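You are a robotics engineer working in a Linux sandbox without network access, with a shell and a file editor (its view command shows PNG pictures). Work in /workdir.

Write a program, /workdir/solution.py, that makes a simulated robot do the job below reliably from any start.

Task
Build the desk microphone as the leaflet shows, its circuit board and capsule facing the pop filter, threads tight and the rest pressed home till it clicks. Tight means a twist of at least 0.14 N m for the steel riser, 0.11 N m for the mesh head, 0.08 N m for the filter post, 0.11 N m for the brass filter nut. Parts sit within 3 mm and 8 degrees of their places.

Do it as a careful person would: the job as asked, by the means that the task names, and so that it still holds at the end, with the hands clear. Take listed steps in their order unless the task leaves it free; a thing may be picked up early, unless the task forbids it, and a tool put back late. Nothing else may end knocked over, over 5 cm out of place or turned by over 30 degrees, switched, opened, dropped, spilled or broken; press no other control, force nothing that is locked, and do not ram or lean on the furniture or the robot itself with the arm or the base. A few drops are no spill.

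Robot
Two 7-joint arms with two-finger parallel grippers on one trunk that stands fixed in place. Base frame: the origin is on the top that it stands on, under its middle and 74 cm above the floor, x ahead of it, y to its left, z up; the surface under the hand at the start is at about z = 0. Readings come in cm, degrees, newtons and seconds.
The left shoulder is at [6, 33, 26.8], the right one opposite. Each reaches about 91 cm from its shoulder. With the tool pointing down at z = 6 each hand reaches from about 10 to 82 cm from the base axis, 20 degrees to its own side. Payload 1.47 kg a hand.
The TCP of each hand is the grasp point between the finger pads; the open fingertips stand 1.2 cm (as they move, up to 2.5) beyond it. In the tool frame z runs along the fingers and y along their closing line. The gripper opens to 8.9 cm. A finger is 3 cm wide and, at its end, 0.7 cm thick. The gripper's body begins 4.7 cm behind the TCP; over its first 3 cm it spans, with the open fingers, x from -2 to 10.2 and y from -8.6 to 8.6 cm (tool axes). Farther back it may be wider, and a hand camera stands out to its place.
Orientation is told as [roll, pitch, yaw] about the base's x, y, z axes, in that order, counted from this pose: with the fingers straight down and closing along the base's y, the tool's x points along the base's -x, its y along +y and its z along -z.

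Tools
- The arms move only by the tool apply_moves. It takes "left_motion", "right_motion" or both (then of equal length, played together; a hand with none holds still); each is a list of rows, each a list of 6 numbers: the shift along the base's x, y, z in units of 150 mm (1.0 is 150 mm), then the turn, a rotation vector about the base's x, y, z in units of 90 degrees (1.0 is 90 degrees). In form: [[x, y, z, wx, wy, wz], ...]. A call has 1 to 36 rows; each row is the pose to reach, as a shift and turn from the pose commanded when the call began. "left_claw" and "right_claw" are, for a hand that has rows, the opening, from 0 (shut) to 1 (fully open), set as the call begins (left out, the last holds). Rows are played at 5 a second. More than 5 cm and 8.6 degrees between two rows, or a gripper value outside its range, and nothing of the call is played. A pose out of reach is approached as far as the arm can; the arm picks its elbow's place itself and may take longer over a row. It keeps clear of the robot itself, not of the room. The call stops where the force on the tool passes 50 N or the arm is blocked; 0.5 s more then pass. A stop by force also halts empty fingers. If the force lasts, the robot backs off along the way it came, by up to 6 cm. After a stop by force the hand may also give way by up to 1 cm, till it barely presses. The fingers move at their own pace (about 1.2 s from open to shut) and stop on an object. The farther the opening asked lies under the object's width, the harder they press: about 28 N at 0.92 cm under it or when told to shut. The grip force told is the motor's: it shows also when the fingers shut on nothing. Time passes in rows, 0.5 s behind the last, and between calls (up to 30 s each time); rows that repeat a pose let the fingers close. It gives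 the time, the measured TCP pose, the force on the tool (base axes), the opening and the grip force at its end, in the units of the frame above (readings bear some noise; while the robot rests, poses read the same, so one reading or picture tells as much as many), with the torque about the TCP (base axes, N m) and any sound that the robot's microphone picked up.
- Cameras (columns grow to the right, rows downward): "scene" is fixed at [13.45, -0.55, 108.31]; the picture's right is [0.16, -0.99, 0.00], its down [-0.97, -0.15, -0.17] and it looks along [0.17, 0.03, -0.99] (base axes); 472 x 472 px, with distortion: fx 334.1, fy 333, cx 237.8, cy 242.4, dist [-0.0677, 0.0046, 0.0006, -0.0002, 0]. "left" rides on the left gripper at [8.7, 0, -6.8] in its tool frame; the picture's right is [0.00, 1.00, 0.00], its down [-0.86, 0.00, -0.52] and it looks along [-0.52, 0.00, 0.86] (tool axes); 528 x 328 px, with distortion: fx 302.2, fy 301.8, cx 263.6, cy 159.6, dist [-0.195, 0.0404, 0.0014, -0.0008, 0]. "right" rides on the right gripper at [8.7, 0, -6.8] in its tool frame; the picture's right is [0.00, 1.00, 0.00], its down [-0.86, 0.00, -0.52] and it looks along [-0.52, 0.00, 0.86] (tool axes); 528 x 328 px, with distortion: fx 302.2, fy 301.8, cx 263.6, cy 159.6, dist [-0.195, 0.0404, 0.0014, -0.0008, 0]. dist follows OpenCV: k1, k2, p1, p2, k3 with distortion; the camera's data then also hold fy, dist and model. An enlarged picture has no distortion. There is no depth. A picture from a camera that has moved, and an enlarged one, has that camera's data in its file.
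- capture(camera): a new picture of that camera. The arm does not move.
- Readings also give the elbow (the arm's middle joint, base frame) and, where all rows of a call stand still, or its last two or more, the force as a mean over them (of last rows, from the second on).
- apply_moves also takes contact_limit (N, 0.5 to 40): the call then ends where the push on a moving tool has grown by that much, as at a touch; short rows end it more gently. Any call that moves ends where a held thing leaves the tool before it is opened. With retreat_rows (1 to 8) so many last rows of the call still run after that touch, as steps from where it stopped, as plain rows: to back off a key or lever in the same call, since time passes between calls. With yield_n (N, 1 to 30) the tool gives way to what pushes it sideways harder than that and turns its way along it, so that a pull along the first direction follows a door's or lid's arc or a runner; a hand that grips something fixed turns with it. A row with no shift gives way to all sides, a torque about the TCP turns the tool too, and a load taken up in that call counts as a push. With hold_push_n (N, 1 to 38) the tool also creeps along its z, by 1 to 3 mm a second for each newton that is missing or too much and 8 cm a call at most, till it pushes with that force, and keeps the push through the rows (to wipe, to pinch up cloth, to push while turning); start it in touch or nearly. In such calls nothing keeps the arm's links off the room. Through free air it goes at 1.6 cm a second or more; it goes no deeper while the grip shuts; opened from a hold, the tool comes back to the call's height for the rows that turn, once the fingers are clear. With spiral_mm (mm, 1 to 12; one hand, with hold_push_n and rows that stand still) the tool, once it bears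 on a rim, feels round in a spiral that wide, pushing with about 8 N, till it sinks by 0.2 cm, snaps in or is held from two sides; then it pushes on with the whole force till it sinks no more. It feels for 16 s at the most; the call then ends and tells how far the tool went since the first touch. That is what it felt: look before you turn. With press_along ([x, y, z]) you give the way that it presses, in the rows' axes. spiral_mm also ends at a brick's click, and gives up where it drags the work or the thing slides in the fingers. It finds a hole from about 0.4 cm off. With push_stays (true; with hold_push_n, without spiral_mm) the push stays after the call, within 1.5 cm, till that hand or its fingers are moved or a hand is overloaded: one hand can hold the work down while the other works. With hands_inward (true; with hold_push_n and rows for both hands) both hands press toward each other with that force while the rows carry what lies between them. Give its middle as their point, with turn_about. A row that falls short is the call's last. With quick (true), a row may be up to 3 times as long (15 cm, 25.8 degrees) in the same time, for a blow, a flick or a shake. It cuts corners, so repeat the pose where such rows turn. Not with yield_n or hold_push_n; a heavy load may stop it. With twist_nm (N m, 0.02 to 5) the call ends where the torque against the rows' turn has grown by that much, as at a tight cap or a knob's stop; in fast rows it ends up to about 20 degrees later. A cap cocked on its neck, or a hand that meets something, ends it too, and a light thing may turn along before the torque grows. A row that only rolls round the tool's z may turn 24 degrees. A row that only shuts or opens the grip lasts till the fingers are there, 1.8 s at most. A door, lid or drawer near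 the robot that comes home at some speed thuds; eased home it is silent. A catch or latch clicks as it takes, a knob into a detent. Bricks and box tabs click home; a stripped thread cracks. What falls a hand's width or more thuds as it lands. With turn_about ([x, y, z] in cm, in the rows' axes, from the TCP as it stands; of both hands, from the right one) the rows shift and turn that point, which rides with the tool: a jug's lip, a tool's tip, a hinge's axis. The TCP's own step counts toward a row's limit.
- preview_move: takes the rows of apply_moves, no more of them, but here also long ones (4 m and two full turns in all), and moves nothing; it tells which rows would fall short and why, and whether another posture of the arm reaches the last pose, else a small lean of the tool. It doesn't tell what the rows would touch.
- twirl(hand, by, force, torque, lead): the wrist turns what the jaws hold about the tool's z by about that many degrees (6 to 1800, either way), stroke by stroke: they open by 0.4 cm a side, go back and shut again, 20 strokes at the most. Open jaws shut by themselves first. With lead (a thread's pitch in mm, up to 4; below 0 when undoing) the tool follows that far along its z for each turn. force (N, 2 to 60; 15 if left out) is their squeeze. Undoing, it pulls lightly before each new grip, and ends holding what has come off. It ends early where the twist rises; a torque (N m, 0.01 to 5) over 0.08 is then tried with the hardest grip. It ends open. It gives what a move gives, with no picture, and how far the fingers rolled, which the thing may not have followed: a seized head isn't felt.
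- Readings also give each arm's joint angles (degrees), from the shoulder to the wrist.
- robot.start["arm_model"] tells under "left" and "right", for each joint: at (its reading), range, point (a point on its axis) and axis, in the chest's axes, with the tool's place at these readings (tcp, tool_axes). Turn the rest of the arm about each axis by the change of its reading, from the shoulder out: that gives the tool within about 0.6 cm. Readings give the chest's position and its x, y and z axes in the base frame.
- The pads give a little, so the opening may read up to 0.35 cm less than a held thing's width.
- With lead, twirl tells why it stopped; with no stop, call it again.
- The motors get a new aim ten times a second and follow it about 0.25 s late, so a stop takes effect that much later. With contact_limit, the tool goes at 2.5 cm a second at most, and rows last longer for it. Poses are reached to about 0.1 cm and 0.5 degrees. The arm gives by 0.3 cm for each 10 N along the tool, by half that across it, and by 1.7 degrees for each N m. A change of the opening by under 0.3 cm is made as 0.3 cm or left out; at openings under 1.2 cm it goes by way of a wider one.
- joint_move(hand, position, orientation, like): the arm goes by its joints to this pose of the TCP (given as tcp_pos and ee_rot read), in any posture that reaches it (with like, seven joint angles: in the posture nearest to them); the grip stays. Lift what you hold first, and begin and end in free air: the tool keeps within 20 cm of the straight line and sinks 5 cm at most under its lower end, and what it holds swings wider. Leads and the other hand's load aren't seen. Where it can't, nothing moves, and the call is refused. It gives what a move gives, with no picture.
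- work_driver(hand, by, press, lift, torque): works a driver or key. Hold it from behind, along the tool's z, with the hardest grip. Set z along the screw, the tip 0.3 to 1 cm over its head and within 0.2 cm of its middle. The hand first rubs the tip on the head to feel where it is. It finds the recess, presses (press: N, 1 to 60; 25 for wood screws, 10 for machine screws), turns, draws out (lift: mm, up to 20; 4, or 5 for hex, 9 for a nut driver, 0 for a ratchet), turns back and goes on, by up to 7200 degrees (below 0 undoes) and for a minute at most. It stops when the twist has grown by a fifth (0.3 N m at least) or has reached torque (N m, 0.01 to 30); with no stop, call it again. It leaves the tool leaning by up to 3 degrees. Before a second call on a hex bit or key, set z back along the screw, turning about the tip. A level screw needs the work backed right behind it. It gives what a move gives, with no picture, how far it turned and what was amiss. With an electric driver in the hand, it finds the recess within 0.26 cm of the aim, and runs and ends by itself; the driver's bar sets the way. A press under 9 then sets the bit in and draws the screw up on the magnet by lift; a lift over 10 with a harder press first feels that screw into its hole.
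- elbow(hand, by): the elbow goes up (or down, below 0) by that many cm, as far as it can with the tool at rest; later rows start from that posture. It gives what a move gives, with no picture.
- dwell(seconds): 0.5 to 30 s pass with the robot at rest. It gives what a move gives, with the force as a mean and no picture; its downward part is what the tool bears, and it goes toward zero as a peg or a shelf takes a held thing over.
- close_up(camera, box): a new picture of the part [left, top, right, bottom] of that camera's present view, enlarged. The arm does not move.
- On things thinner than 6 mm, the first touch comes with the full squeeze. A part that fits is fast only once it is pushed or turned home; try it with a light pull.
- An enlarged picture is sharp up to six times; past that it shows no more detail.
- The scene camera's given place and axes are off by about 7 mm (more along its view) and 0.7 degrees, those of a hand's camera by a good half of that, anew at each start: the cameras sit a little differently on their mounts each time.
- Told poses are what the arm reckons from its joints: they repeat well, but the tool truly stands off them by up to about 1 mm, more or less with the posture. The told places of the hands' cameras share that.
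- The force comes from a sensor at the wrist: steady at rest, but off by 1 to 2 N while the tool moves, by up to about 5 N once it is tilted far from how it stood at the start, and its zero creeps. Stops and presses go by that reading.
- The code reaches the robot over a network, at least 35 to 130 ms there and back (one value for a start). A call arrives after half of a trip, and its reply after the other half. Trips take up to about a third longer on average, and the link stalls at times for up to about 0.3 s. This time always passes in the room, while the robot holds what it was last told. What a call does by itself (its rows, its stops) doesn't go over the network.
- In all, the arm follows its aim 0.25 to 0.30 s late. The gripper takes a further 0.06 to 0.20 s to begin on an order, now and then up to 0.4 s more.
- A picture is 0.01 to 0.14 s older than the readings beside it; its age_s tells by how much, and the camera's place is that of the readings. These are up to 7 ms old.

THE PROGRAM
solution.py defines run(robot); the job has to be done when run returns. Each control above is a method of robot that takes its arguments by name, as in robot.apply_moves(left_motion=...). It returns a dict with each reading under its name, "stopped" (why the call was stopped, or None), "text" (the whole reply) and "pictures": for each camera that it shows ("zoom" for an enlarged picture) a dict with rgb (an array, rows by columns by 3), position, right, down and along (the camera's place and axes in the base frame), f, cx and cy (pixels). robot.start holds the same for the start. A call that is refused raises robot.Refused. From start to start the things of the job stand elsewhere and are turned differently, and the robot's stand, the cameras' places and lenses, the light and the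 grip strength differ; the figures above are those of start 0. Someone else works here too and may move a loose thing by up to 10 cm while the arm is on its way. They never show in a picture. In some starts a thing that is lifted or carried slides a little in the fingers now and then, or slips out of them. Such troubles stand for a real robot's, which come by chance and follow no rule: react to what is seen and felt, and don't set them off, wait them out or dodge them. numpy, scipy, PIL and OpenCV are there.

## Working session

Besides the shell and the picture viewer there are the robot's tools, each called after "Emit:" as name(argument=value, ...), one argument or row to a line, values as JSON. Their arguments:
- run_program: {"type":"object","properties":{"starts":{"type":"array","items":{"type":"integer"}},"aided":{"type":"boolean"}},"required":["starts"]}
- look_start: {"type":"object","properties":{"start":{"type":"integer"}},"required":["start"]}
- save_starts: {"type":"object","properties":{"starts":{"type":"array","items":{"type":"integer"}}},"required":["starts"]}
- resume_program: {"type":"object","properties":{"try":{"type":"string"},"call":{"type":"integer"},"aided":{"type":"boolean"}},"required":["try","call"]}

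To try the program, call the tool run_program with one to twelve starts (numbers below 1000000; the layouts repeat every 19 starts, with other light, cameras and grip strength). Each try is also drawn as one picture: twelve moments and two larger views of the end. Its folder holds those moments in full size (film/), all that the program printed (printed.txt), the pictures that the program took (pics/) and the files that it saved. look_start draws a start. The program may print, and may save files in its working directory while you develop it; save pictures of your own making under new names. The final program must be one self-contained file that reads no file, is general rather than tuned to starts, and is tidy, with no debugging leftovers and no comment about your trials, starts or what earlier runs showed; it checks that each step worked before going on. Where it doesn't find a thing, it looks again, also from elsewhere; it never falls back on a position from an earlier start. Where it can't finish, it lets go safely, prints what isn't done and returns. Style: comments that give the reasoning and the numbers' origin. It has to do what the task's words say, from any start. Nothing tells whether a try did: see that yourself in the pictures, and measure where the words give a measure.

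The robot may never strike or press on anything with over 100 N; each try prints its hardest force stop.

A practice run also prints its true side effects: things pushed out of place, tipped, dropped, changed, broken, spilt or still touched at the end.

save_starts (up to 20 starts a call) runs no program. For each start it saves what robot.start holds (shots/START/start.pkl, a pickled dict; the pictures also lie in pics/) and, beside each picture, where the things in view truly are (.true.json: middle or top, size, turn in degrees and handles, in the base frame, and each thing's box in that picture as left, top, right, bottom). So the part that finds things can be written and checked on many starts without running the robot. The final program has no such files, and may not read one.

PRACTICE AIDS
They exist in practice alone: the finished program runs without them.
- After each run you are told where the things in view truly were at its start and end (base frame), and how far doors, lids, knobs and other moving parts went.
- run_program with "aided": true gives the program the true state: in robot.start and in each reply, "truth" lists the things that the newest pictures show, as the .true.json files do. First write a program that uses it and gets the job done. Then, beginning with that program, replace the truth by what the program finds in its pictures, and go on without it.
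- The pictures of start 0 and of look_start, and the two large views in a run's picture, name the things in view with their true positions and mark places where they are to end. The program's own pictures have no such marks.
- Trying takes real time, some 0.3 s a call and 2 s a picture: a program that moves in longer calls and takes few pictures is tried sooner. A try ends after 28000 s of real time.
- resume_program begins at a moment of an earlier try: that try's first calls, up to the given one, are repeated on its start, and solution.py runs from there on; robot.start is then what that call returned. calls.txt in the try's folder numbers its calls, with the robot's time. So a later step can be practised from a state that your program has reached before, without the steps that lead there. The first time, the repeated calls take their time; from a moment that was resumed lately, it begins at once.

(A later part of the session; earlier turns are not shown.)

```bash
cd /workdir && cat src/h_hand.py src/k_plan.py
```

```text
# ======================================================================================
# One hand: its moves, its readings and its camera.
# ======================================================================================
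GIVE = np.array([0.025, 0.025, 0.05])       # cm that the arm gives for each N, across the upright tool and along it


class Setback(Exception):
    """Something didn't go as planned. The step is begun again from what is then seen."""


class Moved(Setback):
    """A part isn't where it was; the plan itself was sound."""


class NoWay(Setback):
    """A held part can't be brought to where it should go."""


class GiveUp(Exception):
    """The job can't be finished."""


# A held part, its pose in the tool's axes, the jaws' opening on it, and its axes if it is put down again.
Load = namedtuple('Load', 'part G width R')


class Hand:
    def __init__(self, robot, side):
        self.robot, self.side = robot, side
        self.outward = 1 if side == 'left' else -1
        self.chain = Chain(robot.start['arm_model'][side],
                           pose(robot.start['chest position'], np.array(robot.start['chest axes']).T))
        self.lens = View(robot.start['pictures'][side], pose())
        self.mount, self.cast = None, None      # see calibrate
        self.bias = np.zeros(3)
        self.load, self.parked, self.sounds = None, False, ''
        self.read(robot.start)
        # Parked, the arm stretches out and back. That turns its shoulder and elbow away from the other arm's work.
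        self.rest = self.stance(125, 50)

    def read(self, reply):
        told = {key[len(self.side) + 1:]: value for key, value in reply.items() if key.startswith(self.side)}
        self.T = pose(told['tcp_pos'] + self.bias,
                      Rotation.from_euler('xyz', told['ee_rot'], degrees=True).as_matrix() @ TOOL_DOWN)
        self.q, self.opening = np.array(told['joint angles'], float), told['width']
        self.force, self.torque = np.array(told['contact_force'], float), np.array(told['torque'], float)
        self.sounds += ' '.join(line for line in reply['text'].split('\n') if line.startswith('heard'))

    def check_hold(self, reply):
        """The jaws are told to shut all the time, so they close in when a part gets away."""
        load = self.load
        if self.opening > load.width - 0.3 and 'left the tool' not in str(reply['stopped']):
            return
        self.read(self.robot.dwell(seconds=1.5))
        if self.opening < 0.15:
            self.load = None
            load.part.lose(self.T[:3, 3])
            raise Setback(f'the {load.part.name} slipped out of the fingers')
        if self.opening < load.width - 0.3:
            self.load = load._replace(width=self.opening)
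            raise Setback(f'the {load.part.name} has shifted in the fingers')

    @property
    def height(self):
        return self.T[2, 3]

    # ---- moves
    def follow(self, poses, opening=None, **options):
        """Plays the poses as rows. Returns whether a limit among the options ended them early."""
        self.parked = False
        poses = list(poses) or [self.T]
        if opening is not None:
            options[self.side + '_claw'] = float(np.clip(opening / FULL_OPENING, 0, 1))
        while poses:
            # A call's turns are told from its first pose, so they have to stay under half a turn.
            turning = np.cumsum([apart(A, B)[1] for A, B in zip([self.T] + poses, poses[:36])])
            count = max(1, int((turning < 165).sum()))
            reply = self.call('apply_moves', **self.rows(poses[:count]), **options)
            if 'left the tool' in str(reply['stopped']):        # check_hold has found nothing amiss, so go on
                poses = poses[np.argmin([sum(apart(self.T, T)) for T in poses[:count]]):]
                continue
            goal, poses = poses[count - 1], poses[count:]
            if reply['stopped'] and {'contact_limit', 'twist_nm', 'hold_push_n'} & set(options):
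                return True
            shift, turn = apart(self.T, goal)
            if reply['stopped'] or turn > 5 or (shift > 1.5 and 'hold_push_n' not in options):
                raise Setback(f"the {self.side} arm didn't get to where it was sent")
        return False

    def rows(self, poses):
        rows, turn = [], np.zeros(3)
        for T in poses:
            short = rotvec(T[:3, :3] @ self.T[:3, :3].T)
            turn = min(short, short - 360 * unit(short), key=lambda each: np.linalg.norm(each - turn))   # past half a turn
            rows.append(np.r_[(T[:3, 3] - self.T[:3, 3]) / 15, turn / 90].round(5).tolist())
        return {self.side + '_motion': rows}

    def nudge(self, shift=(0, 0, 0), yaw=0.0):
        """A small step from the commanded pose, which under load is not where the tool is; then a short rest."""
        self.call('apply_moves', **{self.side + '_motion': [[*(np.array(shift) / 15).tolist(), 0, 0, yaw / 90]] * 3})

    def can_follow(self, poses):
        """Asks the robot whether its own body and joints allow this way."""
        poses = [self.T] + poses
        while len(poses) > 37:      # the pose that is missed the least is left out, till they fit into one call
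            flat = np.array([(T[:3] * [10, 10, 10, 1]).ravel() for T in poses])
            steps, skips = (np.linalg.norm(flat[k:] - flat[:-k], axis=1) for k in (1, 2))
            del poses[1 + np.argmin(steps[1:] + steps[:-1] - 0.9 * skips)]
        try:
            return 'would fall short' not in self.robot.preview_move(**self.rows(poses[1:]))['text']
        except self.robot.Refused:
            return False

    def call(self, control, **arguments):
        try:
            reply = getattr(self.robot, control)(**arguments)
        except self.robot.Refused as refusal:
            raise Setback(f'a move of the {self.side} arm was refused ({refusal})') from None
        self.read(reply)
        if self.load:
            self.check_hold(reply)
        return reply

    def go(self, T, opening=None, step=3.0, **options):
        return self.follow(way(self.T, T, step), opening, **options)

    def rise(self, by, step=3.0, **options):
        return self.go(shifted(self.T, by * Z), step=step, **options)

    def rest_a_moment(self):
        """The readings of a tool at rest are means, and free of the errors that moving brings."""
        self.call('dwell', seconds=0.6)

    def jaws(self, opening):
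        self.follow([self.T], opening)

    def push(self, force, **options):
        self.follow([self.T] * 6, hold_push_n=force, **options)

    def ease(self, zero, ways=(1, 1, 1)):
        """Lets the arm's spring go slack in these directions; zero is the force read in free air."""
        self.nudge((self.force - zero) * GIVE * ways)

    def jump(self, T, q):
        """To the pose T by the joints, in the posture q. Only for an empty hand, high over the bench."""
        for bearing in (55, 10):        # the robot finds no way where the straight line leads over its shoulder
            with suppress(Setback):
                return self.by_joints(T, q)
            self.by_joints(*self.stance(bearing))
        return self.by_joints(T, q)

    def by_joints(self, T, q):
        self.parked = False
        angles = Rotation.from_matrix(T[:3, :3] @ TOOL_DOWN).as_euler('xyz', degrees=True)
        self.call('joint_move', hand=self.side, position=T[:3, 3].tolist(), orientation=angles.tolist(), like=q.tolist())
        if apart(self.T, T)[0] > 1.5:
            raise Setback(f"the {self.side} arm didn't get to where it was sent")

    def stance(self, bearing, reach=36):
        """A high pose with the arm swung outward by so many degrees and the wrist unwound, and its posture."""
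        bearing *= self.outward
        T = pose(self.chain.shoulder + reach * level(bearing) + 14 * Z, tool_axes(bearing + 180))
        return T, self.postures(T)[0]

    def strain(self, points):
        """A cost for working at these points: the arm does best from 28 to 48 cm off its shoulder."""
        span = np.linalg.norm((points - self.chain.shoulder)[..., :2], axis=-1)
        return 0.02 * (np.abs(span - 38) - 10).clip(min=0) ** 2

    def postures(self, T):
        """The elbow-up postures that reach T, those far from the joints' limits first."""
        base = -self.outward * heading(T[:3, 3] - self.chain.shoulder)
        wrist = wrap(-180 + self.outward * yaw_of(T) + base)
        wrists = [wrist] + [wrist - 360 * np.sign(wrist)] * int(abs(wrist) > 150)
        found = [self.chain.solve(T, [base, -20, 0, 130, 0, 80, q7], 0.5, 60) for q7 in wrists]
        return sorted((q for q in found if q is not None and self.chain.margin(q) > JOINT_MARGIN),
                      key=lambda q: -self.chain.margin(q))

    # ---- pictures
    def wide(self):
        return self.robot.capture(camera=self.side)['pictures'][self.side]

    def enlarged(self, points, margin):
        """An enlarged picture of these points (given in the camera's axes) and a margin round them."""
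        pixels = self.lens.project(points)
        low, high = pixels.min(0), pixels.max(0)
        half = (high - low) / 2 + margin * self.lens.scale(np.mean(points, 0))
        half = np.array([WIDTH, HEIGHT]) / 2 * np.clip(max(2 * half / [WIDTH, HEIGHT]), 1 / 6, 1)     # sharp up to 6 times
        middle = np.clip((low + high) / 2, half, [WIDTH, HEIGHT] - half)
        frame = np.r_[middle - half, middle + half].round().astype(int).tolist()
        return self.robot.close_up(camera=self.side, box=frame)['pictures']['zoom']

    def view(self, points=None, margin=1.0):
        """A new picture, wide or enlarged round the points."""
        picture = self.wide() if points is None else self.enlarged(apply(inv(self.T @ self.mount), points), margin)
        axes = Rotation.from_matrix(np.array([picture[key] for key in ('right', 'down', 'along')]).T).as_matrix()
        # The camera's told place is steadier than the TCP's reading, so the tool's pose is taken from it.
        T = pose(picture['position'], axes) @ inv(TOLD_MOUNT)
        self.bias += 0.3 * (T - self.T)[:3, 3]
        self.T = T
        view = View(picture, T @ self.mount)
        view.blocked = view.cover(finger_solids(self.opening), T, 0.01 * view.focal[0])
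        if self.load:
            view.blocked |= view.cover(self.load.part.solids, T @ self.load.G, 5)
        return view

    def calibrate(self):
        """Works out the camera's true place from the fingers, seen open and shut against the bench."""
        self.jaws(FULL_OPENING)
        mount, pictures = rough_mount(self.wide()), []
        for state, side in (('open', (1, 1, 1)), ('open', (1, -1, 1)), ('shut', None)):
            ends = np.reshape(FINGER_EDGES[state], (-1, 3))
            if state == 'shut':
                self.follow([self.T] * 2, 0)
            points = ends * side if side else np.vstack([ends, ends * [1, -1, 1]])
            pictures.append((self.enlarged(apply(inv(mount), points), 0.6), state))
        self.jaws(FULL_OPENING)
        self.mount, support = exact_mount(pictures, mount)
        self.cast = colour_cast(self.view())
        return support > 0.6


# ======================================================================================
# The leaflet's steps, and how each part is held and carried.
# ======================================================================================
# Heights are those of the part's underside over the bench, and were felt with the part in the hand.
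#   home: built in;  sits: gone in, before it is pressed or screwed;  rim: the top of what it goes onto;
#   sight: from here the camera sees that top under the part;
#   width: of the part between the jaws;  tips: the fingertips' height over its underside.
# A part that snaps is held just over a shoulder: the fingers slide at about the force that it takes.
Step = namedtuple('Step', 'xy home sits rim sight width tips')
MAIN = (0, 0)
STEPS = {
    'riser': Step(MAIN, 1.6, 2.15, 2.7, 5.3, 2.2, 1.5),
    'mount': Step(MAIN, 5.62, 5.75, 6.6, 10.8, 4.6, 1.6),
    'frame': Step(MAIN, 7.27, 7.38, 8.11, 13.6, 3.2, 2.7),
    'board': Step(MAIN, 9.77, 9.77, 13.87, 16.9, 1.6, 0.2),
    'sleeve': Step(MAIN, 9.27, 9.27, 13.87, 18.9, 4.04, 2.5),
    'deck': Step(MAIN, 13.87, 14.0, 14.27, 19.3, 3.28, 0.85),
    'capsule': Step(MAIN, 15.87, 16.0, 16.67, 19.7, 0.9, 1.2),
    'ring': Step(MAIN, 14.57, 14.57, 19.7, 21.2, 4.16, 0.12),
    'head': Step(MAIN, 15.17, 15.5, 19.7, 22.2, 4.0, 2.5),
    'post': Step(POST_XY, 1.6, 1.95, 2.4, 6.8, 1.35, 9.9),
    'filter': Step(POST_XY, 13.75, 13.75, 16.0, 21.5, 0.56, 3.9),
    'nut': Step(POST_XY, 14.9, 15.4, 16.0, 18.7, 2.0, 0.55),
}
SNAPS = ('mount', 'frame', 'deck', 'capsule')       # the other plain parts have no catch, and lie home by their weight

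# turn: degrees till it seats;  stroke: the longest one;  rate: N m for each degree from there on (all felt by hand);
# tight: the task's twist;  goal: the twist aimed at, half as much again, which is about what the fingers can bear.
Thread = namedtuple('Thread', 'turn stroke rate tight goal')
THREADS = {'riser': Thread(1060, 150, 0.01, 0.14, 0.2), 'head': Thread(1060, 150, 0.02, 0.11, 0.18),
           'post': Thread(1060, 150, 0.01, 0.08, 0.18), 'nut': Thread(2160, 60, 0.015, 0.11, 0.16)}

# Where a part that is out of upright is taken to be turned: a stretch of even width near its balance point.
WAISTS = {'riser': (0, 0, 2.6), 'mount': (0, 0, 0.9), 'frame': (0, 0, 1.25), 'board': (0, 0, 2.8),
          'sleeve': (0, 0, 2.5), 'deck': (0, 0, 1.2), 'capsule': (0, 0, 2.45), 'ring': (0, 0, 0.3),
          'head': (0, 0, 3.0), 'post': (0, 0, 5.0), 'filter': (0, -5.62, 4.38), 'nut': (0, 0, 0.9)}
STEEPEST = 66           # degrees of the tool's pitch on the bench; at 68 its cable guard touches
LEAST_SLACK = 0.8       # cm by which the jaws are at least wider than a part as they pass it

# A way to take a part: the tool's pose, the opening on the part, the part's axes when it is put down again.
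Grip = namedtuple('Grip', 'T width R merit')


def hold_of(name):
    """The tool's pose in a part's axes when it is held from above to be built in. The jaws lie on the
    frame's rails, and on the faces of the board, the capsule and the filter (there near its balance point)."""
    step = STEPS[name]
    return pose([0, -4.83 * (name == 'filter'), step.tips + tip_reach(step.width)],
                tool_axes(-90 * (name in ('board', 'capsule', 'filter'))))


def building_grips(part):
    return [Grip(part.T @ spin @ hold_of(part.name), STEPS[part.name].width, part.T[:3, :3], 0) for spin in part.spins()]


def side_grip(part, point, R, turn=0, drop=0.0):
    """The grip with the tool's axes R on this point of a part that is then pitched by turn; None if there is none.
    The point comes as far inside the pads as it can with the fingertips off the bench, both when the part is
    taken and when it is let go, so high over the bench as drop."""
    pitch = rot(R[:, 1], turn)
    after = part.resting(pitch @ part.T[:3, :3], drop * Z)
    aside, deep = (a.ravel() for a in np.mgrid[-1.3:1.31:0.1, 0.1:1.55:0.05])
    merit = np.minimum(np.minimum(deep, 1.55 - np.abs(aside)), 1.0) + 0.02 * (deep - np.abs(aside))
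    for axes, height in ((R, point[2]), (pitch @ R, apply(after @ inv(part.T), point)[2])):
        merit[height - axes[2, 0] * aside + axes[2, 2] * deep - 1.55 * abs(axes[2, 0]) < 0.1] = 0
    best = merit.argmax()
    local = (apply(part.T, part.points) - point) @ R + [aside[best], 0, -deep[best]]
    across = local[(np.abs(local[:, 0]) < 1.55) & (local[:, 2] < 0) & (local[:, 2] > -4), 1]
    if merit[best] < 0.1 or len(across) == 0 or np.ptp(across) > FULL_OPENING - LEAST_SLACK - 0.2:
        return None
    width = np.ptp(across)
    T = pose(point + R @ [-aside[best], across.min() + width / 2, deep[best] - tip_reach(width)], R)
    if gap(T, hand_shape(width + LEAST_SLACK), balls(apply(part.T, part.cloud), 0)) < 0.1:
        return None
    return Grip(T, width, after[:3, :3], 3 * merit[best])


def turning_grips(part):
    """The hand leans toward the part's top as it takes it, and the other way as it puts it down upright.
    A part that is upside down gets as far as lying, and is then taken again."""
    tilt, grips = part.tilt(), []
    point = apply(part.T, WAISTS[part.name])
    point[2] += 0.25 * (point[2] < 0.8)         # the rim of a flat disc is held in its upper half
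    tops = range(0, 360, 30) if tilt > 175 else [heading(part.T[:3, 2])]
    if part.name in EITHER_END:
        tops = [tops[0], tops[0] + 180]
    ways = {(np.clip(round(tilt) - pitch, 0, 35), STEEPEST, 0.0) for pitch in (45, 60, STEEPEST)}
    if part.height < 1.5 and tilt > 70:         # so flat that it is let go just over the bench, and tips the rest of the way
        ways = [(12, STEEPEST, 0.6), (20, STEEPEST, 0.8)] if tilt > 175 else [(10, 60, 0.4), (20, 52, 0.4)]
    for top in tops:
        for lean, pitch, drop in ways:
            turn = min(tilt, lean + pitch)
            grip = side_grip(part, point, tool_axes(top + 180, -lean), turn, drop)
            if grip:
                grips.append(grip._replace(merit=grip.merit - 0.05 * (tilt - turn) - 0.01 * (turn - lean)))
    return grips


def shifting_grips(part):
    """Any way to take a part just to put it down elsewhere: also by its ends, or with the hand leaning."""
    if part.tilt() < 5:
        step = STEPS[part.name]
        holds = [part.T @ spin @ hold_of(part.name) for spin in part.spins()]
        places = [(T[:3, 3] * [1, 1, 0] + Z * min(step.tips + 0.9, part.height - 0.2), yaw_of(T) + half)
                  for T in holds for half in (0, 180)[:1 + (part.name == 'filter')]]
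    else:
        waist, top = apply(part.T, WAISTS[part.name]), heading(part.T[:3, 2])
        places = [(waist, top), (waist, top + 180), (part.centre(), top + 90), (part.centre(), top - 90)]
    grips = [(side_grip(part, point, tool_axes(yaw, pitch)), abs(pitch) / 20 + (k > 1 and part.tilt() > 5))
             for k, (point, yaw) in enumerate(places) for pitch in (0, -20, 20, -35, 40)]
    return [grip._replace(merit=-cost) for grip, cost in grips if grip]


def next_grips(part):
    return building_grips(part) if part.tilt() < 5 else turning_grips(part)


def seat_goals(bench, hand, load):
    """The ways to build the held part in, best first. Each is a list of the tool's poses: for sighting
    the target, at home, and along the stroke of a thread."""
    part, step = load.part, STEPS[load.part.name]
    beneath = [built for built in bench.seats if STEPS[built.name].xy == step.xy and built.name != 'filter']
    things = bench.things(hand, [part, bench.foot] + beneath)
    shape = hand_shape(step.width + 1.0)
    # The filter is squared later on, so it may go on askew where the wrist is at its limit.
    spins = [pose(R=rot(Z, angle)) for angle in (0, 12, -12)] if part.name == 'filter' else part.spins()
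    homes = [bench.foot.T @ pose([*step.xy, step.home]) @ spin @ inv(load.G) for spin in spins]
    sights = [shifted(T, Z * (step.sight - step.home)) for T in homes]
    rooms = np.array([gap(T, shape, things) for T in homes])
    longest = THREADS[part.name].stroke // SPIN if part.name in THREADS else 0
    options = []
    for k in np.flatnonzero(rooms > 0.1):
        if is_clear(way(sights[k], homes[k]), shape, things, 0.0):
            for steps in {longest, longest * 2 // 3, longest // 2, longest // 3}:
                stroke = np.arange(k, k - steps - 1, -1) % len(homes)       # clockwise, seen from above
                if rooms[stroke].min() > 0.1:
                    merit = min(rooms[stroke].min(), 2.5) + 0.3 * steps - 3 * (part.name == 'filter' and k > 0)
                    options.append((merit, [sights[k]] + [homes[i] for i in stroke]))
    return [poses for _, poses in sorted(options, key=lambda option: -option[0])]


def bench_goals(bench, hand, load):
    """The ways to put the held part down, on free spots from which it can be taken further."""
    part, things = load.part, bench.things(hand, [load.part])
    low = things[things[:, 2] < 25]
    spots = np.mgrid[20:57:3.0, -45:46:3.0, 0:1].reshape(3, -1).T
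    free = ((cdist(spots[:, :2], low[:, :2]) - low[:, 3]).min(1) - part.size / 2).clip(max=7)
    # An arm works best 28 to 48 cm from its shoulder; that holds for this one, and for the one nearer the foot.
    builder = min(bench.hands, key=lambda each: each.strain(bench.foot.T[:3, 3]))
    cost = (hand.strain(spots) + builder.strain(spots) - free + 0.05 * np.linalg.norm(spots - part.centre(), axis=1)
            + 0.3 * (22 - np.linalg.norm(spots - bench.foot.centre(), axis=1)).clip(min=0))
    shape, tried = hand_shape(load.width + 1.6), []
    for k in np.argsort(cost):
        if free[k] < 1.5 or len(tried) >= 12 or any(np.linalg.norm(spots[k] - spot) < 6 for spot in tried):
            continue
        tried.append(spots[k])
        trial = copy.copy(part)
        rests = [part.resting(rot(Z, yaw) @ load.R, spots[k]) for yaw in range(0, 360, 20)]
        # A hand that leans far keeps clear of its joints' limits when it points across the arm.
        outward = heading(spots[k] - hand.chain.shoulder)
        for trial.T in sorted(rests, key=lambda S: abs(abs(wrap(yaw_of(S @ inv(load.G)) - outward)) - 80)):
            T = trial.T @ inv(load.G)
            if gap(T, shape, things) > 1.0 and hand.postures(T) and any(
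                    gap(then.T, hand_shape(then.width + 1.6), things) > 1.0 and builder.postures(then.T)
                    for then in next_grips(trial)):
                yield [shifted(T, 2.5 * Z), T]


def routes(bench, start, end, out, long_way):
    """Ways from start to end, bent forward by out where they are near the robot. The hand is upright while it
    travels. Those come first that stay low till they are beside the foot, since a fall from there does no harm."""
    lifts = (4, 8, 13, 19, 26, 33)[int(max(angle_between(T[:3, 2], -Z) for T in (start, end)) > 10):]
    climbs = [(lift, True) for lift in lifts if lift < 14 and start[2, 3] + lift < end[2, 3] - 4]
    for lift, stay_low in climbs + [(lift, False) for lift in lifts]:
        A = shifted(start, Z * lift + X * out * (start[0, 3] < 32))
        B = shifted(end, Z * max(2, A[2, 3] - end[2, 3]) + X * out * (end[0, 3] < 32))
        corners = [upright(B), B, shifted(end, 2 * Z), end]
        if stay_low:
            line = np.linspace(B[:3, 3], A[:3, 3], 40)
            beside = next((p for p in line if np.linalg.norm((p - bench.foot.centre())[:2]) > 15), line[-1])
            corners[:0] = [pose([*beside[:2], T[2, 3]], corners[0][:3, :3]) for T in (A, B)]
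        yield through(shifted(start, 2 * Z), A, upright(A)) + way(upright(A), corners[0], long_way=long_way) + through(*corners)


def carry_ways(bench, hand, q, start, load, goals, effort=40):
    """Clear ways from start to the goals, each with its goal."""
    things = bench.things(hand, [load.part])
    shape, shoulder = hand_shape(load.width, load), hand.chain.shoulder
    lifted = shifted(start, 2 * Z)
    for goal in goals:
        end = goal[0]
        yaw = wrap(yaw_of(end) - yaw_of(start))
        swing = wrap(heading(end[:3, 3] - shoulder) - heading(start[:3, 3] - shoulder))
        for long_way in (False, True):
            wrist = q[6] + hand.outward * (yaw - 360 * np.sign(yaw) * long_way - swing - np.array([0, SPIN * (len(goal) - 2)]))
            if np.abs(wrist).max() > 180:
                continue
            for out in (0, 10):
                clear = (poses for poses in routes(bench, start, end, out, long_way) if is_clear([lifted] + poses, shape, things))
                for poses in islice(clear, 2):
                    if traced(hand.chain, q, poses + goal[1:], things) is not None:
                        yield way(start, lifted, 1.0) + poses, goal
                        break
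            effort -= 1
        if effort <= 0:
            return


# back: from the grip to where the hand last looks;  descent: from a high pose, taken in the posture q, down to there;
# approach: from there to the grip;  onward: the ways in which the part can then be carried, as carry_ways gives them
Plan = namedtuple('Plan', 'part grips hand grip opening back descent q approach onward')


def approaches(part, grip):
    """The part is looked at once more from 7 cm back: with the tool upright, or else leaning as it will grip."""
    top = apply(part.T, part.corners)[:, 2].max()
    back = Z * max(7, top + 4.5 - grip.T[2, 3])
    yield back, upright(shifted(grip.T, back))
    if angle_between(grip.T[:3, 2], -Z) > 10:
        for back in (grip.T[:3, 2] * back[2] / grip.T[2, 2], back):
            yield back, shifted(grip.T, back)


def plan_taking(bench, part, grips, goals, wary=25):
    """The hand and the grip with which a part can be taken and brought to one of the goals; None if none can.
    Grips within so many degrees as wary of one that has failed are left out."""
    options, candidates = [], grips(part)
    for hand in bench.hands:
        things = bench.things(hand, [part])
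        burden = (0.3 * (hand.strain(part.centre()) + hand.strain(bench.foot.T[:3, 3]))
                  + 1.5 * sum(hand is other for other, _ in part.shunned))
        for grip in candidates:
            room = gap(grip.T, hand_shape(grip.width + LEAST_SLACK), things)
            if room > 0.15 and not any(hand is other and alike(grip.T, T, 1, wary) for other, T in part.shunned):
                for q in hand.postures(grip.T):
                    merit = min(room, 2.5) + grip.merit - burden - 0.004 * abs(q[6]) - 0.05 * max(0, 25 - hand.chain.margin(q))
                    options.append((merit, hand, things, grip, room, q))
    failures = dict.fromkeys(bench.hands, 0)
    for _, hand, things, grip, room, q in sorted(options, key=lambda option: -option[0]):
        opening = min(grip.width + np.clip(2 * room, LEAST_SLACK, 1.8), FULL_OPENING)
        shape, load = hand_shape(opening), Load(part, inv(grip.T) @ part.T, grip.width, grip.R)
        for back, eye in approaches(part, grip) if failures[hand] < 4 else ():
            rise = through(grip.T, shifted(grip.T, back), eye)
            q_eye = traced(hand.chain, q, rise, things) if is_clear([grip.T] + rise, shape, things, 0.0) else None
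            higher = q_eye is not None and next(ways_up(hand.chain, q_eye, eye, shape, things), None)
            if higher:
                if any(carry_ways(bench, hand, q, grip.T, load, goals(bench, hand, load), 8)):
                    return Plan(part, grips, hand, grip, opening, back, ([eye] + higher[0])[::-1], higher[1],
                                rise[::-1] + [grip.T], carry_ways(bench, hand, q, grip.T, load, goals(bench, hand, load)))
                failures[hand] += 1
                break
    return None
```

Emit:
run_program(
  starts=[9,12,13,14,15,18,0,1,2,5,6,7],
  aided=true,
)

```text
start 9: the program ran to its end; ended at 1810 s after 1012 calls; force stops 0; side effects: none; picture: runs/039_start9/film.png
truly, at the start (base frame, cm): cast microphone foot middle [17.3, -13.1, 1.4], turned -12.0 degrees; circuit board middle [32.5, 8.3, 2.0], turned -14.0 degrees; blue body sleeve middle [44.7, 40.3, 2.5], turned 61.0 degrees; red trim ring middle [21.7, -26.6, 0.3], turned -137.0 degrees; pop filter middle [24.4, -34.9, 3.9], turned -74.0 degrees; steel riser middle [45.6, -14.3, 1.1], turned 86.0 degrees; shock mount middle [18.6, 14.7, 1.3], turned 78.0 degrees; microphone frame middle [11.5, 0.6, 2.0], turned -86.0 degrees; copper capsule deck middle [11.4, -25.3, 1.4], turned 85.0 degrees; gold capsule middle [44.5, -32.2, 0.7], turned -129.0 degrees; mesh head middle [27.5, -46.9, 2.1], turned -44.0 degrees; filter post middle [41.9, -24.8, 7.2], turned -74.0 degrees; brass filter nut middle [30.5, -18.2, 0.7], turned -62.0 degrees; leaflet middle [63.2, 10.6, 13.3], turned -90.0 degrees; solder station heat knob middle [58.0, -54.1, 2.8], turned to 0.0 degrees (shut 0.0, open 270.0); solder station middle [65.2, -60.2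, 6.8], turned -100.0 degrees
truly, at the end (base frame, cm): cast microphone foot middle [17.3, -13.2, 1.4], turned -12.0 degrees; blue body sleeve middle [15.2, -13.7, 11.8], turned 50.0 degrees; red trim ring middle [15.2, -13.7, 14.9], turned -109.0 degrees; pop filter middle [23.3, -13.6, 17.7], turned -11.0 degrees; steel riser middle [15.2, -13.7, 4.1], turned -16.0 degrees; shock mount middle [15.2, -13.7, 6.9], turned 61.0 degrees; microphone frame middle [15.2, -13.7, 10.6], turned 168.0 degrees; copper capsule deck middle [15.2, -13.7, 15.3], turned 92.0 degrees; mesh head middle [15.2, -13.7, 17.9], turned 68.0 degrees; filter post middle [24.0, -9.8, 8.8], turned -71.0 degrees; brass filter nut middle [24.0, -9.8, 15.6], turned -105.0 degrees
truly, parts that move: solder station heat knob turns from 0 (shut) to 270 (open) degrees: 0 at the start, 0 to 0 on the way, 0 at the end

start 12: the program ran to its end; ended at 1616 s after 961 calls; force stops 0; side effects: none; picture: runs/039_start12/film.png
truly, at the start (base frame, cm): cast microphone foot middle [33.4, -4.0, 1.4], turned -94.0 degrees; circuit board middle [47.3, -1.0, 2.0], turned 101.0 degrees; blue body sleeve middle [37.5, 15.1, 2.5], turned 9.0 degrees; red trim ring middle [38.5, -28.8, 0.3], turned -75.0 degrees; pop filter middle [56.8, -33.9, 3.9], turned 60.0 degrees; steel riser middle [26.4, -22.5, 1.1], turned 39.0 degrees; shock mount middle [55.0, -6.3, 1.3], turned -9.0 degrees; microphone frame middle [48.5, 8.2, 2.0], turned 72.0 degrees; copper capsule deck middle [20.9, -7.4, 1.4], turned 159.0 degrees; gold capsule middle [37.5, -19.9, 0.7], turned 51.0 degrees; mesh head middle [44.1, -9.0, 2.1], turned -92.0 degrees; filter post middle [49.2,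 -16.4, 7.2], turned -94.0 degrees; brass filter nut middle [40.0, -51.8, 0.7], turned -52.0 degrees; solder station heat knob middle [63.0, -54.1, 2.8], turned to 0.0 degrees (shut 0.0, open 270.0); leaflet middle [67.1, 19.9, 13.3], turned -89.0 degrees; solder station middle [70.2, -60.2, 6.8], turned -100.0 degrees
truly, at the end (base frame, cm): cast microphone foot middle [33.9, -4.0, 1.4], turned -93.0 degrees; blue body sleeve middle [33.0, -2.0, 11.8], turned -85.0 degrees; red trim ring middle [33.0, -2.0, 14.9], turned -169.0 degrees; pop filter middle [34.2, -10.0, 17.7], turned -93.0 degrees; steel riser middle [33.0, -2.0, 4.1], turned -96.0 degrees; shock mount middle [33.0, -2.0, 6.9], turned -103.0 degrees; microphone frame middle [33.0, -2.0, 10.6], turned 86.0 degrees; copper capsule deck middle [33.0, -2.0, 15.3], turned 68.0 degrees; gold capsule middle [33.0, -2.0, 17.8], turned -94.0 degrees; mesh head middle [33.0, -2.0, 17.9], turned -85.0 degrees; filter post middle [38.2, -10.1, 8.8], turned 28.0 degrees; brass filter nut middle [38.2, -10.1, 15.6], turned -23.0 degrees
truly, parts that move: solder station heat knob turns from 0 (shut) to 270 (open) degrees: 0 at the start, 0 to 0 on the way, 0 at the end

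start 13: the program ran to its end; ended at 1587 s after 927 calls; force stops 0; side effects: none; picture: runs/039_start13/film.png
truly, at the start (base frame, cm): cast microphone foot middle [41.1, 6.7, 1.4], turned -17.0 degrees; circuit board middle [21.4, -1.5, 2.0], turned 165.0 degrees; blue body sleeve middle [23.6, 43.0, 2.5], turned 6.0 degrees; red trim ring middle [16.7, -21.7, 0.3], turned 23.0 degrees; pop filter middle [28.6, -27.4, 3.9], turned 30.0 degrees; steel riser middle [43.7, 24.4, 1.1], turned 159.0 degrees; shock mount middle [41.1, 35.1, 1.3], turned 51.0 degrees; microphone frame middle [30.6, 29.9, 2.0], turned 30.0 degrees; copper capsule deck middle [24.6, 16.8, 1.4], turned 67.0 degrees; gold capsule middle [29.9, -8.6, 0.7], turned 122.0 degrees; mesh head middle [49.1, -20.5, 2.1], turned -112.0 degrees; filter post middle [53.6, -9.7, 7.2], turned -110.0 degrees; brass filter nut middle [21.2, 4.1, 0.7], turned -83.0 degrees; leaflet middle [66.7, 25.8, 13.3], turned -90.0 degrees
truly, at the end (base frame, cm): cast microphone foot middle [41.1, 6.7, 1.4], turned -17.0 degrees; blue body sleeve middle [38.9, 6.4, 11.8], turned -12.0 degrees; red trim ring middle [38.9, 6.4, 14.9], turned 6.0 degrees; pop filter middle [47.0, 5.7, 17.7], turned -16.0 degrees; shock mount middle [38.9, 6.4, 6.9], turned 37.0 degrees; microphone frame middle [38.9, 6.4, 10.6], turned 162.0 degrees; copper capsule deck middle [38.9, 6.4, 15.3], turned 49.0 degrees; gold capsule middle [38.9, 6.4, 17.8], turned 162.0 degrees; mesh head middle [38.9, 6.4, 17.9], turned 161.0 degrees; filter post middle [48.0, 9.4, 8.8], turned -67.0 degrees; brass filter nut middle [48.0, 9.4, 15.6], turned 90.0 degrees
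truly, parts that move: solder station heat knob turns from 0 (shut) to 270 (open) degrees: 0 at the start, 0 to 0 on the way, 0 at the end

start 14: the program ran to its end; ended at 1635 s after 931 calls; force stops 0; side effects: none; picture: runs/039_start14/film.png
truly, at the start (base frame, cm): cast microphone foot middle [41.9, -0.4, 1.4], turned 175.0 degrees; circuit board middle [42.0, 10.5, 2.0], turned 28.0 degrees; blue body sleeve middle [22.9, 10.7, 2.5], turned -112.0 degrees; red trim ring middle [22.5, -34.4, 0.3], turned 178.0 degrees; pop filter middle [38.7, -20.0, 3.9], turned -164.0 degrees; steel riser middle [18.0, -2.3, 1.1], turned 83.0 degrees; shock mount middle [25.9, 41.7, 1.3], turned -147.0 degrees; microphone frame middle [45.1, 17.7, 2.0], turned -129.0 degrees; copper capsule deck middle [22.2, -12.5, 1.4], turned 18.0 degrees; gold capsule middle [49.1, -15.3, 0.7], turned -66.0 degrees; mesh head middle [27.0, -24.4, 2.1], turned -93.0 degrees; filter post middle [55.8, -2.0, 7.2], turned -113.0 degrees; brass filter nut middle [56.7, -27.7, 0.7], turned 164.0 degrees; leaflet middle [63.5, 25.3, 13.3], turned -88.0 degrees; solder station heat knob middle [63.0, -44.1, 2.8], turned to 0.0 degrees (shut 0.0, open 270.0)
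truly, at the end (base frame, cm): cast microphone foot middle [41.9, -0.5, 1.4], turned 174.0 degrees; blue body sleeve middle [43.9, 0.3, 11.8], turned 55.0 degrees; red trim ring middle [43.9, 0.3, 14.9], turned -9.0 degrees; pop filter middle [35.8, -0.6, 17.7], turned 175.0 degrees; steel riser middle [43.9, 0.3, 4.1], turned 18.0 degrees; shock mount middle [43.9, 0.3, 6.9], turned 127.0 degrees; microphone frame middle [43.9, 0.3, 10.6], turned 174.0 degrees; copper capsule deck middle [43.9, 0.3, 15.3], turned 179.0 degrees; gold capsule middle [43.9, 0.3, 17.8], turned -6.0 degrees; mesh head middle [43.9, 0.3, 17.9], turned 72.0 degrees; filter post middle [35.5, -4.4, 8.8], turned -130.0 degrees; brass filter nut middle [35.5, -4.4, 15.6], turned -117.0 degrees
truly, parts that move: solder station heat knob turns from 0 (shut) to 270 (open) degrees: 0 at the start, 0 to 0 on the way, 0 at the end

start 15: the program ran to its end; ended at 1498 s after 906 calls; force stops 0; side effects: none; picture: runs/039_start15/film.png
truly, at the start (base frame, cm): cast microphone foot middle [39.4, 1.2, 1.4], turned -156.0 degrees; circuit board middle [36.6, 35.2, 2.0], turned 179.0 degrees; blue body sleeve middle [38.4, 51.7, 2.5], turned 53.0 degrees; red trim ring middle [18.2, 10.4, 0.3], turned 125.0 degrees; pop filter middle [22.9, -29.6, 3.9], turned -12.0 degrees; steel riser middle [27.2, 19.5, 1.1], turned -7.0 degrees; shock mount middle [15.0, 22.1, 1.3], turned 118.0 degrees; microphone frame middle [40.9, 25.4, 2.0], turned 94.0 degrees; copper capsule deck middle [24.5, -16.5, 1.4], turned -60.0 degrees; gold capsule middle [46.6, -23.0, 0.7], turned -83.0 degrees; mesh head middle [14.8, -23.9, 2.1], turned 37.0 degrees; filter post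 middle [52.3, -12.8, 7.2], turned -57.0 degrees; brass filter nut middle [26.5, -9.5, 0.7], turned 81.0 degrees; leaflet middle [64.0, 17.4, 13.3], turned -93.0 degrees
truly, at the end (base frame, cm): cast microphone foot middle [39.4, 1.2, 1.4], turned -157.0 degrees; blue body sleeve middle [40.7, 2.9, 11.8], turned -105.0 degrees; red trim ring middle [40.7, 2.9, 14.9], turned -32.0 degrees; pop filter middle [34.1, -1.7, 17.7], turned -156.0 degrees; steel riser middle [40.8, 2.9, 4.1], turned -139.0 degrees; shock mount middle [40.8, 2.9, 6.9], turned -40.0 degrees; microphone frame middle [40.8, 2.9, 10.6], turned 23.0 degrees; copper capsule deck middle [40.8, 2.9, 15.3], turned 164.0 degrees; mesh head middle [40.8, 2.9, 17.9], turned 88.0 degrees; filter post middle [35.8, -5.4, 8.8], turned -34.0 degrees; brass filter nut middle [35.8, -5.4, 15.6], turned 78.0 degrees
truly, parts that move: solder station heat knob turns from 0 (shut) to 270 (open) degrees: 0 at the start, 0 to 0 on the way, 0 at the end

start 18: the program ran to its end; ended at 1232 s after 679 calls; force stops 0; side effects: none; picture: runs/039_start18/film.png
truly, at the start (base frame, cm): cast microphone foot middle [20.5, -1.2, 1.4], turned -5.0 degrees; circuit board middle [34.2, 28.0, 2.0], turned 169.0 degrees; blue body sleeve middle [34.7, 11.7, 2.5], turned 63.0 degrees; red trim ring middle [19.9, -32.9, 0.3], turned 170.0 degrees; steel riser middle [14.6, 15.1, 1.1], turned -159.0 degrees; shock mount middle [34.9, 36.6, 1.3], turned 161.0 degrees; microphone frame middle [34.4, -5.8, 2.0], turned -56.0 degrees; copper capsule deck middle [43.2, -13.6, 1.4], turned -110.0 degrees; gold capsule middle [36.5, 4.6, 0.7], turned -103.0 degrees; mesh head middle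 [10.1, -19.6, 2.1], turned -12.0 degrees; filter post middle [26.6, -24.3, 7.2], turned -86.0 degrees; brass filter nut middle [24.6, -14.5, 0.7], turned -4.0 degrees; leaflet middle [58.5, 14.9, 13.3], turned -90.0 degrees
truly, at the end (base frame, cm): cast microphone foot middle [20.5, -1.2, 1.4], turned -6.0 degrees; blue body sleeve middle [18.5, -2.1, 11.8], turned 59.0 degrees; pop filter middle [4.6, -44.7, 3.9], turned -56.0 degrees; steel riser middle [18.5, -2.0, 4.1], turned -74.0 degrees; shock mount middle [18.5, -2.0, 6.9], turned 156.0 degrees; microphone frame middle [18.5, -2.0, 10.6], turned -6.0 degrees; mesh head middle [18.5, -2.0, 17.9], turned -75.0 degrees; filter post middle [26.8, 2.8, 8.8], turned 98.0 degrees; brass filter nut middle [38.0, 11.9, 0.7], turned -63.0 degrees
truly, parts that move: solder station heat knob turns from 0 (shut) to 270 (open) degrees: 0 at the start, 0 to 0 on the way, 0 at the end

start 0: the program ran to its end; ended at 1789 s after 1052 calls; force stops 0; side effects: none; picture: runs/039_start0/film.png
truly, at the start (base frame, cm): cast microphone foot middle [40.1, 6.7, 1.4], turned 8.0 degrees; circuit board middle [22.9, 11.4, 2.0], turned -117.0 degrees; blue body sleeve middle [34.0, 32.1, 2.5], turned -63.0 degrees; red trim ring middle [11.4, -12.9, 0.3], turned 95.0 degrees; pop filter middle [39.6, -26.0, 3.9], turned 148.0 degrees; steel riser middle [20.9, 6.2, 1.1], turned 6.0 degrees; shock mount middle [35.5, 41.6, 1.3], turned 99.0 degrees; microphone frame middle [18.6, -2.4, 2.0], turned 58.0 degrees; copper capsule deck middle [27.2, -18.5, 1.4], turned -92.0 degrees; gold capsule middle [52.7, -20.6, 0.7], turned -24.0 degrees; mesh head middle [49.5, -9.1, 2.1],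 turned 176.0 degrees; filter post middle [57.5, -6.2, 7.2], turned -81.0 degrees; brass filter nut middle [35.0, -5.5, 0.7], turned -67.0 degrees; leaflet middle [65.6, 23.6, 13.3], turned -84.0 degrees; solder station heat knob middle [63.0, -49.1, 2.8], turned to 0.0 degrees (shut 0.0, open 270.0)
truly, at the end (base frame, cm): cast microphone foot middle [40.1, 6.7, 1.4], turned 7.0 degrees; blue body sleeve middle [38.3, 5.4, 11.8], turned 44.0 degrees; red trim ring middle [38.3, 5.5, 14.9], turned 103.0 degrees; pop filter middle [46.0, 8.2, 17.7], turned 8.0 degrees; steel riser middle [38.3, 5.5, 4.1], turned -34.0 degrees; shock mount middle [38.3, 5.5, 6.9], turned 107.0 degrees; microphone frame middle [38.3, 5.5, 10.6], turned -173.0 degrees; copper capsule deck middle [38.3, 5.5, 15.3], turned -72.0 degrees; mesh head middle [38.3, 5.5, 17.9], turned 124.0 degrees; filter post middle [45.4, 12.0, 8.8], turned 11.0 degrees; brass filter nut middle [45.4, 12.0, 15.6], turned 69.0 degrees
truly, parts that move: solder station heat knob turns from 0 (shut) to 270 (open) degrees: 0 at the start, 0 to 0 on the way, 0 at the end

start 1: the program ran to its end; ended at 1611 s after 939 calls; force stops 0; side effects: none; picture: runs/039_start1/film.png
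truly, at the start (base frame, cm): cast microphone foot middle [42.6, 23.4, 1.4], turned 80.0 degrees; circuit board middle [40.4, 47.5, 2.0], turned 36.0 degrees; blue body sleeve middle [26.0, 57.3, 2.5], turned -3.0 degrees; red trim ring middle [53.2, 6.7, 0.3], turned -71.0 degrees; pop filter middle [43.4, 9.1, 3.9], turned 101.0 degrees; steel riser middle [48.3, 51.7, 1.1], turned 106.0 degrees; shock mount middle [30.0, 39.7, 1.3], turned -138.0 degrees; microphone frame middle [30.7, 4.3, 2.0], turned 83.0 degrees; copper capsule deck middle [27.4, 26.4, 1.4], turned 99.0 degrees; gold capsule middle [20.3, -5.8, 0.7], turned -163.0 degrees; mesh head middle [46.2, -14.7, 2.1], turned 142.0 degrees; filter post middle [36.9, -0.2, 7.2], turned -83.0 degrees; leaflet middle [67.8, 33.6, 13.3], turned -88.0 degrees
truly, at the end (base frame, cm): cast microphone foot middle [42.5, 23.4, 1.4], turned 80.0 degrees; blue body sleeve middle [43.2, 21.4, 11.8], turned 74.0 degrees; red trim ring middle [43.1, 21.4, 14.9], turned 12.0 degrees; pop filter middle [42.9, 29.5, 17.7], turned 81.0 degrees; steel riser middle [43.2, 21.4, 4.1], turned 92.0 degrees; shock mount middle [43.2, 21.4, 6.9], turned -58.0 degrees; microphone frame middle [43.2, 21.4, 10.6], turned -100.0 degrees; copper capsule deck middle [43.2, 21.4, 15.3], turned 179.0 degrees; mesh head middle [43.2, 21.4, 17.9], turned -104.0 degrees; filter post middle [39.0, 30.0, 8.8], turned 87.0 degrees; brass filter nut middle [39.0, 30.0, 15.6], turned 161.0 degrees
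truly, parts that move: solder station heat knob turns from 0 (shut) to 270 (open) degrees: 0 at the start, 0 to 0 on the way, 0 at the end

start 2: the program ran to its end; ended at 814 s after 429 calls; force stops 0; side effects: none; picture: runs/039_start2/film.png
truly, at the start (base frame, cm): cast microphone foot middle [19.1, -13.2, 1.4], turned 15.0 degrees; circuit board middle [28.6, 7.8, 2.0], turned -63.0 degrees; blue body sleeve middle [33.1, 20.6, 2.5], turned 120.0 degrees; red trim ring middle [38.9, -48.4, 0.3], turned -51.0 degrees; pop filter middle [39.3, -0.6, 3.9], turned -100.0 degrees; shock mount middle [31.4, 30.9, 1.3], turned 39.0 degrees; microphone frame middle [43.4, -11.9, 2.0], turned -126.0 degrees; copper capsule deck middle [52.6, -7.0, 1.4], turned -47.0 degrees; gold capsule middle [22.7, -31.8, 0.7], turned 10.0 degrees; mesh head middle [34.4, -23.4, 2.1], turned -49.0 degrees; filter post middle [45.3, -20.3, 7.2], turned -53.0 degrees; brass filter nut middle [33.0, -13.7, 0.7], turned -132.0 degrees; solder station heat knob middle [58.0, -54.1, 2.8], turned to 0.0 degrees (shut 0.0, open 270.0); solder station middle [65.2, -60.2, 6.8], turned -100.0 degrees; leaflet middle [60.5, 20.1, 13.3], turned -86.0 degrees
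truly, at the end (base frame, cm): cast microphone foot middle [19.1, -13.2, 1.4], turned 15.0 degrees; red trim ring middle [38.9, -48.4, 0.3], turned -51.0 degrees; pop filter middle [37.9, -0.1, 3.9], turned 120.0 degrees; steel riser middle [17.5, -14.7, 4.1], turned 168.0 degrees; shock mount middle [17.5, -14.7, 6.9], turned 52.0 degrees; microphone frame middle [17.5, -14.7, 10.6], turned 15.0 degrees; copper capsule deck middle [52.6, -7.0, 1.4], turned -47.0 degrees; gold capsule middle [25.9, 3.0, 1.9], turned -70.0 degrees; mesh head middle [35.0, 12.1, 2.8], turned 111.0 degrees; filter post middle [23.0, 12.1, 7.2], turned -113.0 degrees; brass filter nut middle [40.9, -8.9, 0.7], turned -27.0 degrees
truly, parts that move: solder station heat knob turns from 0 (shut) to 270 (open) degrees: 0 at the start, 0 to 0 on the way, 0 at the end

start 5: the program ran to its end; ended at 1433 s after 849 calls; force stops 0; side effects: none; picture: runs/039_start5/film.png
truly, at the start (base frame, cm): cast microphone foot middle [34.8, -1.1, 1.4], turned -88.0 degrees; circuit board middle [34.1, 21.0, 2.0], turned -62.0 degrees; blue body sleeve middle [21.2, 2.8, 2.5], turned 126.0 degrees; red trim ring middle [47.8, -2.2, 0.3], turned 153.0 degrees; pop filter middle [55.9, -16.3, 3.9], turned 141.0 degrees; steel riser middle [28.8, -14.8, 1.1], turned 154.0 degrees; shock mount middle [33.8, 31.0, 1.3], turned 74.0 degrees; microphone frame middle [44.3, -14.8, 2.0], turned 107.0 degrees; copper capsule deck middle [29.1, -36.4, 1.4], turned 9.0 degrees; gold capsule middle [42.5, -28.5, 0.7], turned -38.0 degrees; mesh head middle [56.2, -28.4, 2.1], turned -153.0 degrees; filter post middle [47.8, -22.1, 7.2], turned -103.0 degrees; brass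 filter nut middle [30.2, -24.7, 0.7], turned 72.0 degrees; leaflet middle [65.2, 18.3, 13.3], turned -96.0 degrees
truly, at the end (base frame, cm): cast microphone foot middle [34.8, -1.1, 1.4], turned -88.0 degrees; blue body sleeve middle [33.7, 0.7, 11.8], turned 39.0 degrees; red trim ring middle [33.7, 0.8, 14.9], turned 85.0 degrees; pop filter middle [35.6, -7.1, 17.7], turned -87.0 degrees; steel riser middle [33.7, 0.8, 4.1], turned -19.0 degrees; shock mount middle [33.7, 0.8, 6.9], turned -12.0 degrees; microphone frame middle [33.7, 0.8, 10.6], turned 93.0 degrees; copper capsule deck middle [33.7, 0.8, 15.3], turned -79.0 degrees; gold capsule middle [33.7, 0.8, 17.8], turned 92.0 degrees; mesh head middle [33.7, 0.8, 17.9], turned 110.0 degrees; filter post middle [39.6, -6.8, 8.8], turned -81.0 degrees; brass filter nut middle [39.6, -6.8, 15.6], turned 55.0 degrees
truly, parts that move: solder station heat knob turns from 0 (shut) to 270 (open) degrees: 0 at the start, 0 to 0 on the way, 0 at the end

start 6: the program ran to its end; ended at 1493 s after 881 calls; force stops 0; side effects: none; picture: runs/039_start6/film.png
truly, at the start (base frame, cm): cast microphone foot middle [18.4, 7.6, 1.4], turned -161.0 degrees; circuit board middle [24.2, 21.8, 2.0], turned 67.0 degrees; blue body sleeve middle [28.7, 30.6, 2.5], turned 63.0 degrees; red trim ring middle [46.9, -9.2, 0.3], turned 116.0 degrees; pop filter middle [43.1, -39.6, 3.9], turned 118.0 degrees; steel riser middle [39.1, 9.4, 1.1], turned -175.0 degrees; shock mount middle [39.0, 22.3, 1.3], turned -25.0 degrees; microphone frame middle [9.8, -13.9, 2.0], turned -14.0 degrees; copper capsule deck middle [19.4, -8.5, 1.4], turned -56.0 degrees; gold capsule middle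 [37.4, -19.2, 0.7], turned -87.0 degrees; mesh head middle [35.9, -7.0, 2.1], turned 104.0 degrees; filter post middle [30.1, -14.9, 7.2], turned -100.0 degrees; brass filter nut middle [26.1, -40.5, 0.7], turned 115.0 degrees; leaflet middle [57.3, 23.0, 13.3], turned -88.0 degrees; solder station heat knob middle [53.0, -49.1, 2.8], turned to 0.0 degrees (shut 0.0, open 270.0); solder station middle [60.2, -55.2, 6.8], turned -100.0 degrees
truly, at the end (base frame, cm): cast microphone foot middle [18.4, 7.6, 1.4], turned -161.0 degrees; circuit board middle [19.8, 9.1, 11.8], turned -162.0 degrees; blue body sleeve middle [19.9, 9.2, 11.8], turned -100.0 degrees; red trim ring middle [19.9, 9.1, 14.9], turned -46.0 degrees; pop filter middle [12.9, 4.9, 17.7], turned -161.0 degrees; steel riser middle [19.9, 9.1, 4.1], turned -146.0 degrees; shock mount middle [19.9, 9.1, 6.9], turned 172.0 degrees; microphone frame middle [19.9, 9.1, 10.6], turned -162.0 degrees; copper capsule deck middle [19.9, 9.1, 15.3], turned 141.0 degrees; gold capsule middle [19.9, 9.1, 17.8], turned 17.0 degrees; mesh head middle [19.9, 9.1, 17.9], turned 126.0 degrees; filter post middle [14.3, 1.3, 8.8], turned 98.0 degrees; brass filter nut middle [14.3, 1.3, 15.6], turned -7.0 degrees
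truly, parts that move: solder station heat knob turns from 0 (shut) to 270 (open) degrees: 0 at the start, 0 to 0 on the way, 0 at the end

start 7: the program ran to its end; ended at 1593 s after 923 calls; force stops 0; side effects: none; picture: runs/039_start7/film.png
truly, at the start (base frame, cm): cast microphone foot middle [29.0, 16.2, 1.4], turned -24.0 degrees; circuit board middle [44.8, 26.9, 2.0], turned 104.0 degrees; blue body sleeve middle [24.4, 30.3, 2.5], turned 93.0 degrees; red trim ring middle [30.5, -15.1, 0.3], turned -19.0 degrees; pop filter middle [28.9, -4.7, 3.9], turned 111.0 degrees; steel riser middle [26.0, 45.9, 1.1], turned -91.0 degrees; shock mount middle [46.4, 36.7, 1.3], turned -135.0 degrees; microphone frame middle [35.0, 32.7, 2.0], turned -127.0 degrees; copper capsule deck middle [49.7, 16.4, 1.4], turned 107.0 degrees; gold capsule middle [40.3, -19.2, 0.7], turned -40.0 degrees; mesh head middle [48.8, -7.1, 2.1], turned 121.0 degrees; filter post middle [56.3, -2.3, 7.2], turned -53.0 degrees; brass filter nut middle [30.2, -29.3, 0.7], turned -127.0 degrees; solder station heat knob middle [63.0, -39.1, 2.8], turned to 0.0 degrees (shut 0.0, open 270.0); leaflet middle [66.1, 28.5, 13.3], turned -94.0 degrees; solder station middle [70.2, -45.2, 6.8], turned -100.0 degrees
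truly, at the end (base frame, cm): cast microphone foot middle [29.0, 16.2, 1.4], turned -24.0 degrees; blue body sleeve middle [26.8, 16.0, 11.8], turned 70.0 degrees; red trim ring middle [26.8, 16.1, 14.9], turned -43.0 degrees; pop filter middle [34.7, 14.5, 17.7], turned -23.0 degrees; steel riser middle [26.8, 16.0, 4.1], turned 24.0 degrees; shock mount middle [26.8, 16.0, 6.9], turned -159.0 degrees; microphone frame middle [26.8, 16.0, 10.6], turned 157.0 degrees; copper capsule deck middle [26.8, 16.0, 15.3], turned 83.0 degrees; mesh head middle [26.8, 16.0, 17.9], turned 155.0 degrees; filter post middle [36.2, 18.0, 8.8], turned 4.0 degrees; brass filter nut middle [36.2, 18.0, 15.6], turned -68.0 degrees
truly, parts that move: solder station heat knob turns from 0 (shut) to 270 (open) degrees: 0 at the start, 0 to 0 on the way, 0 at the end
```

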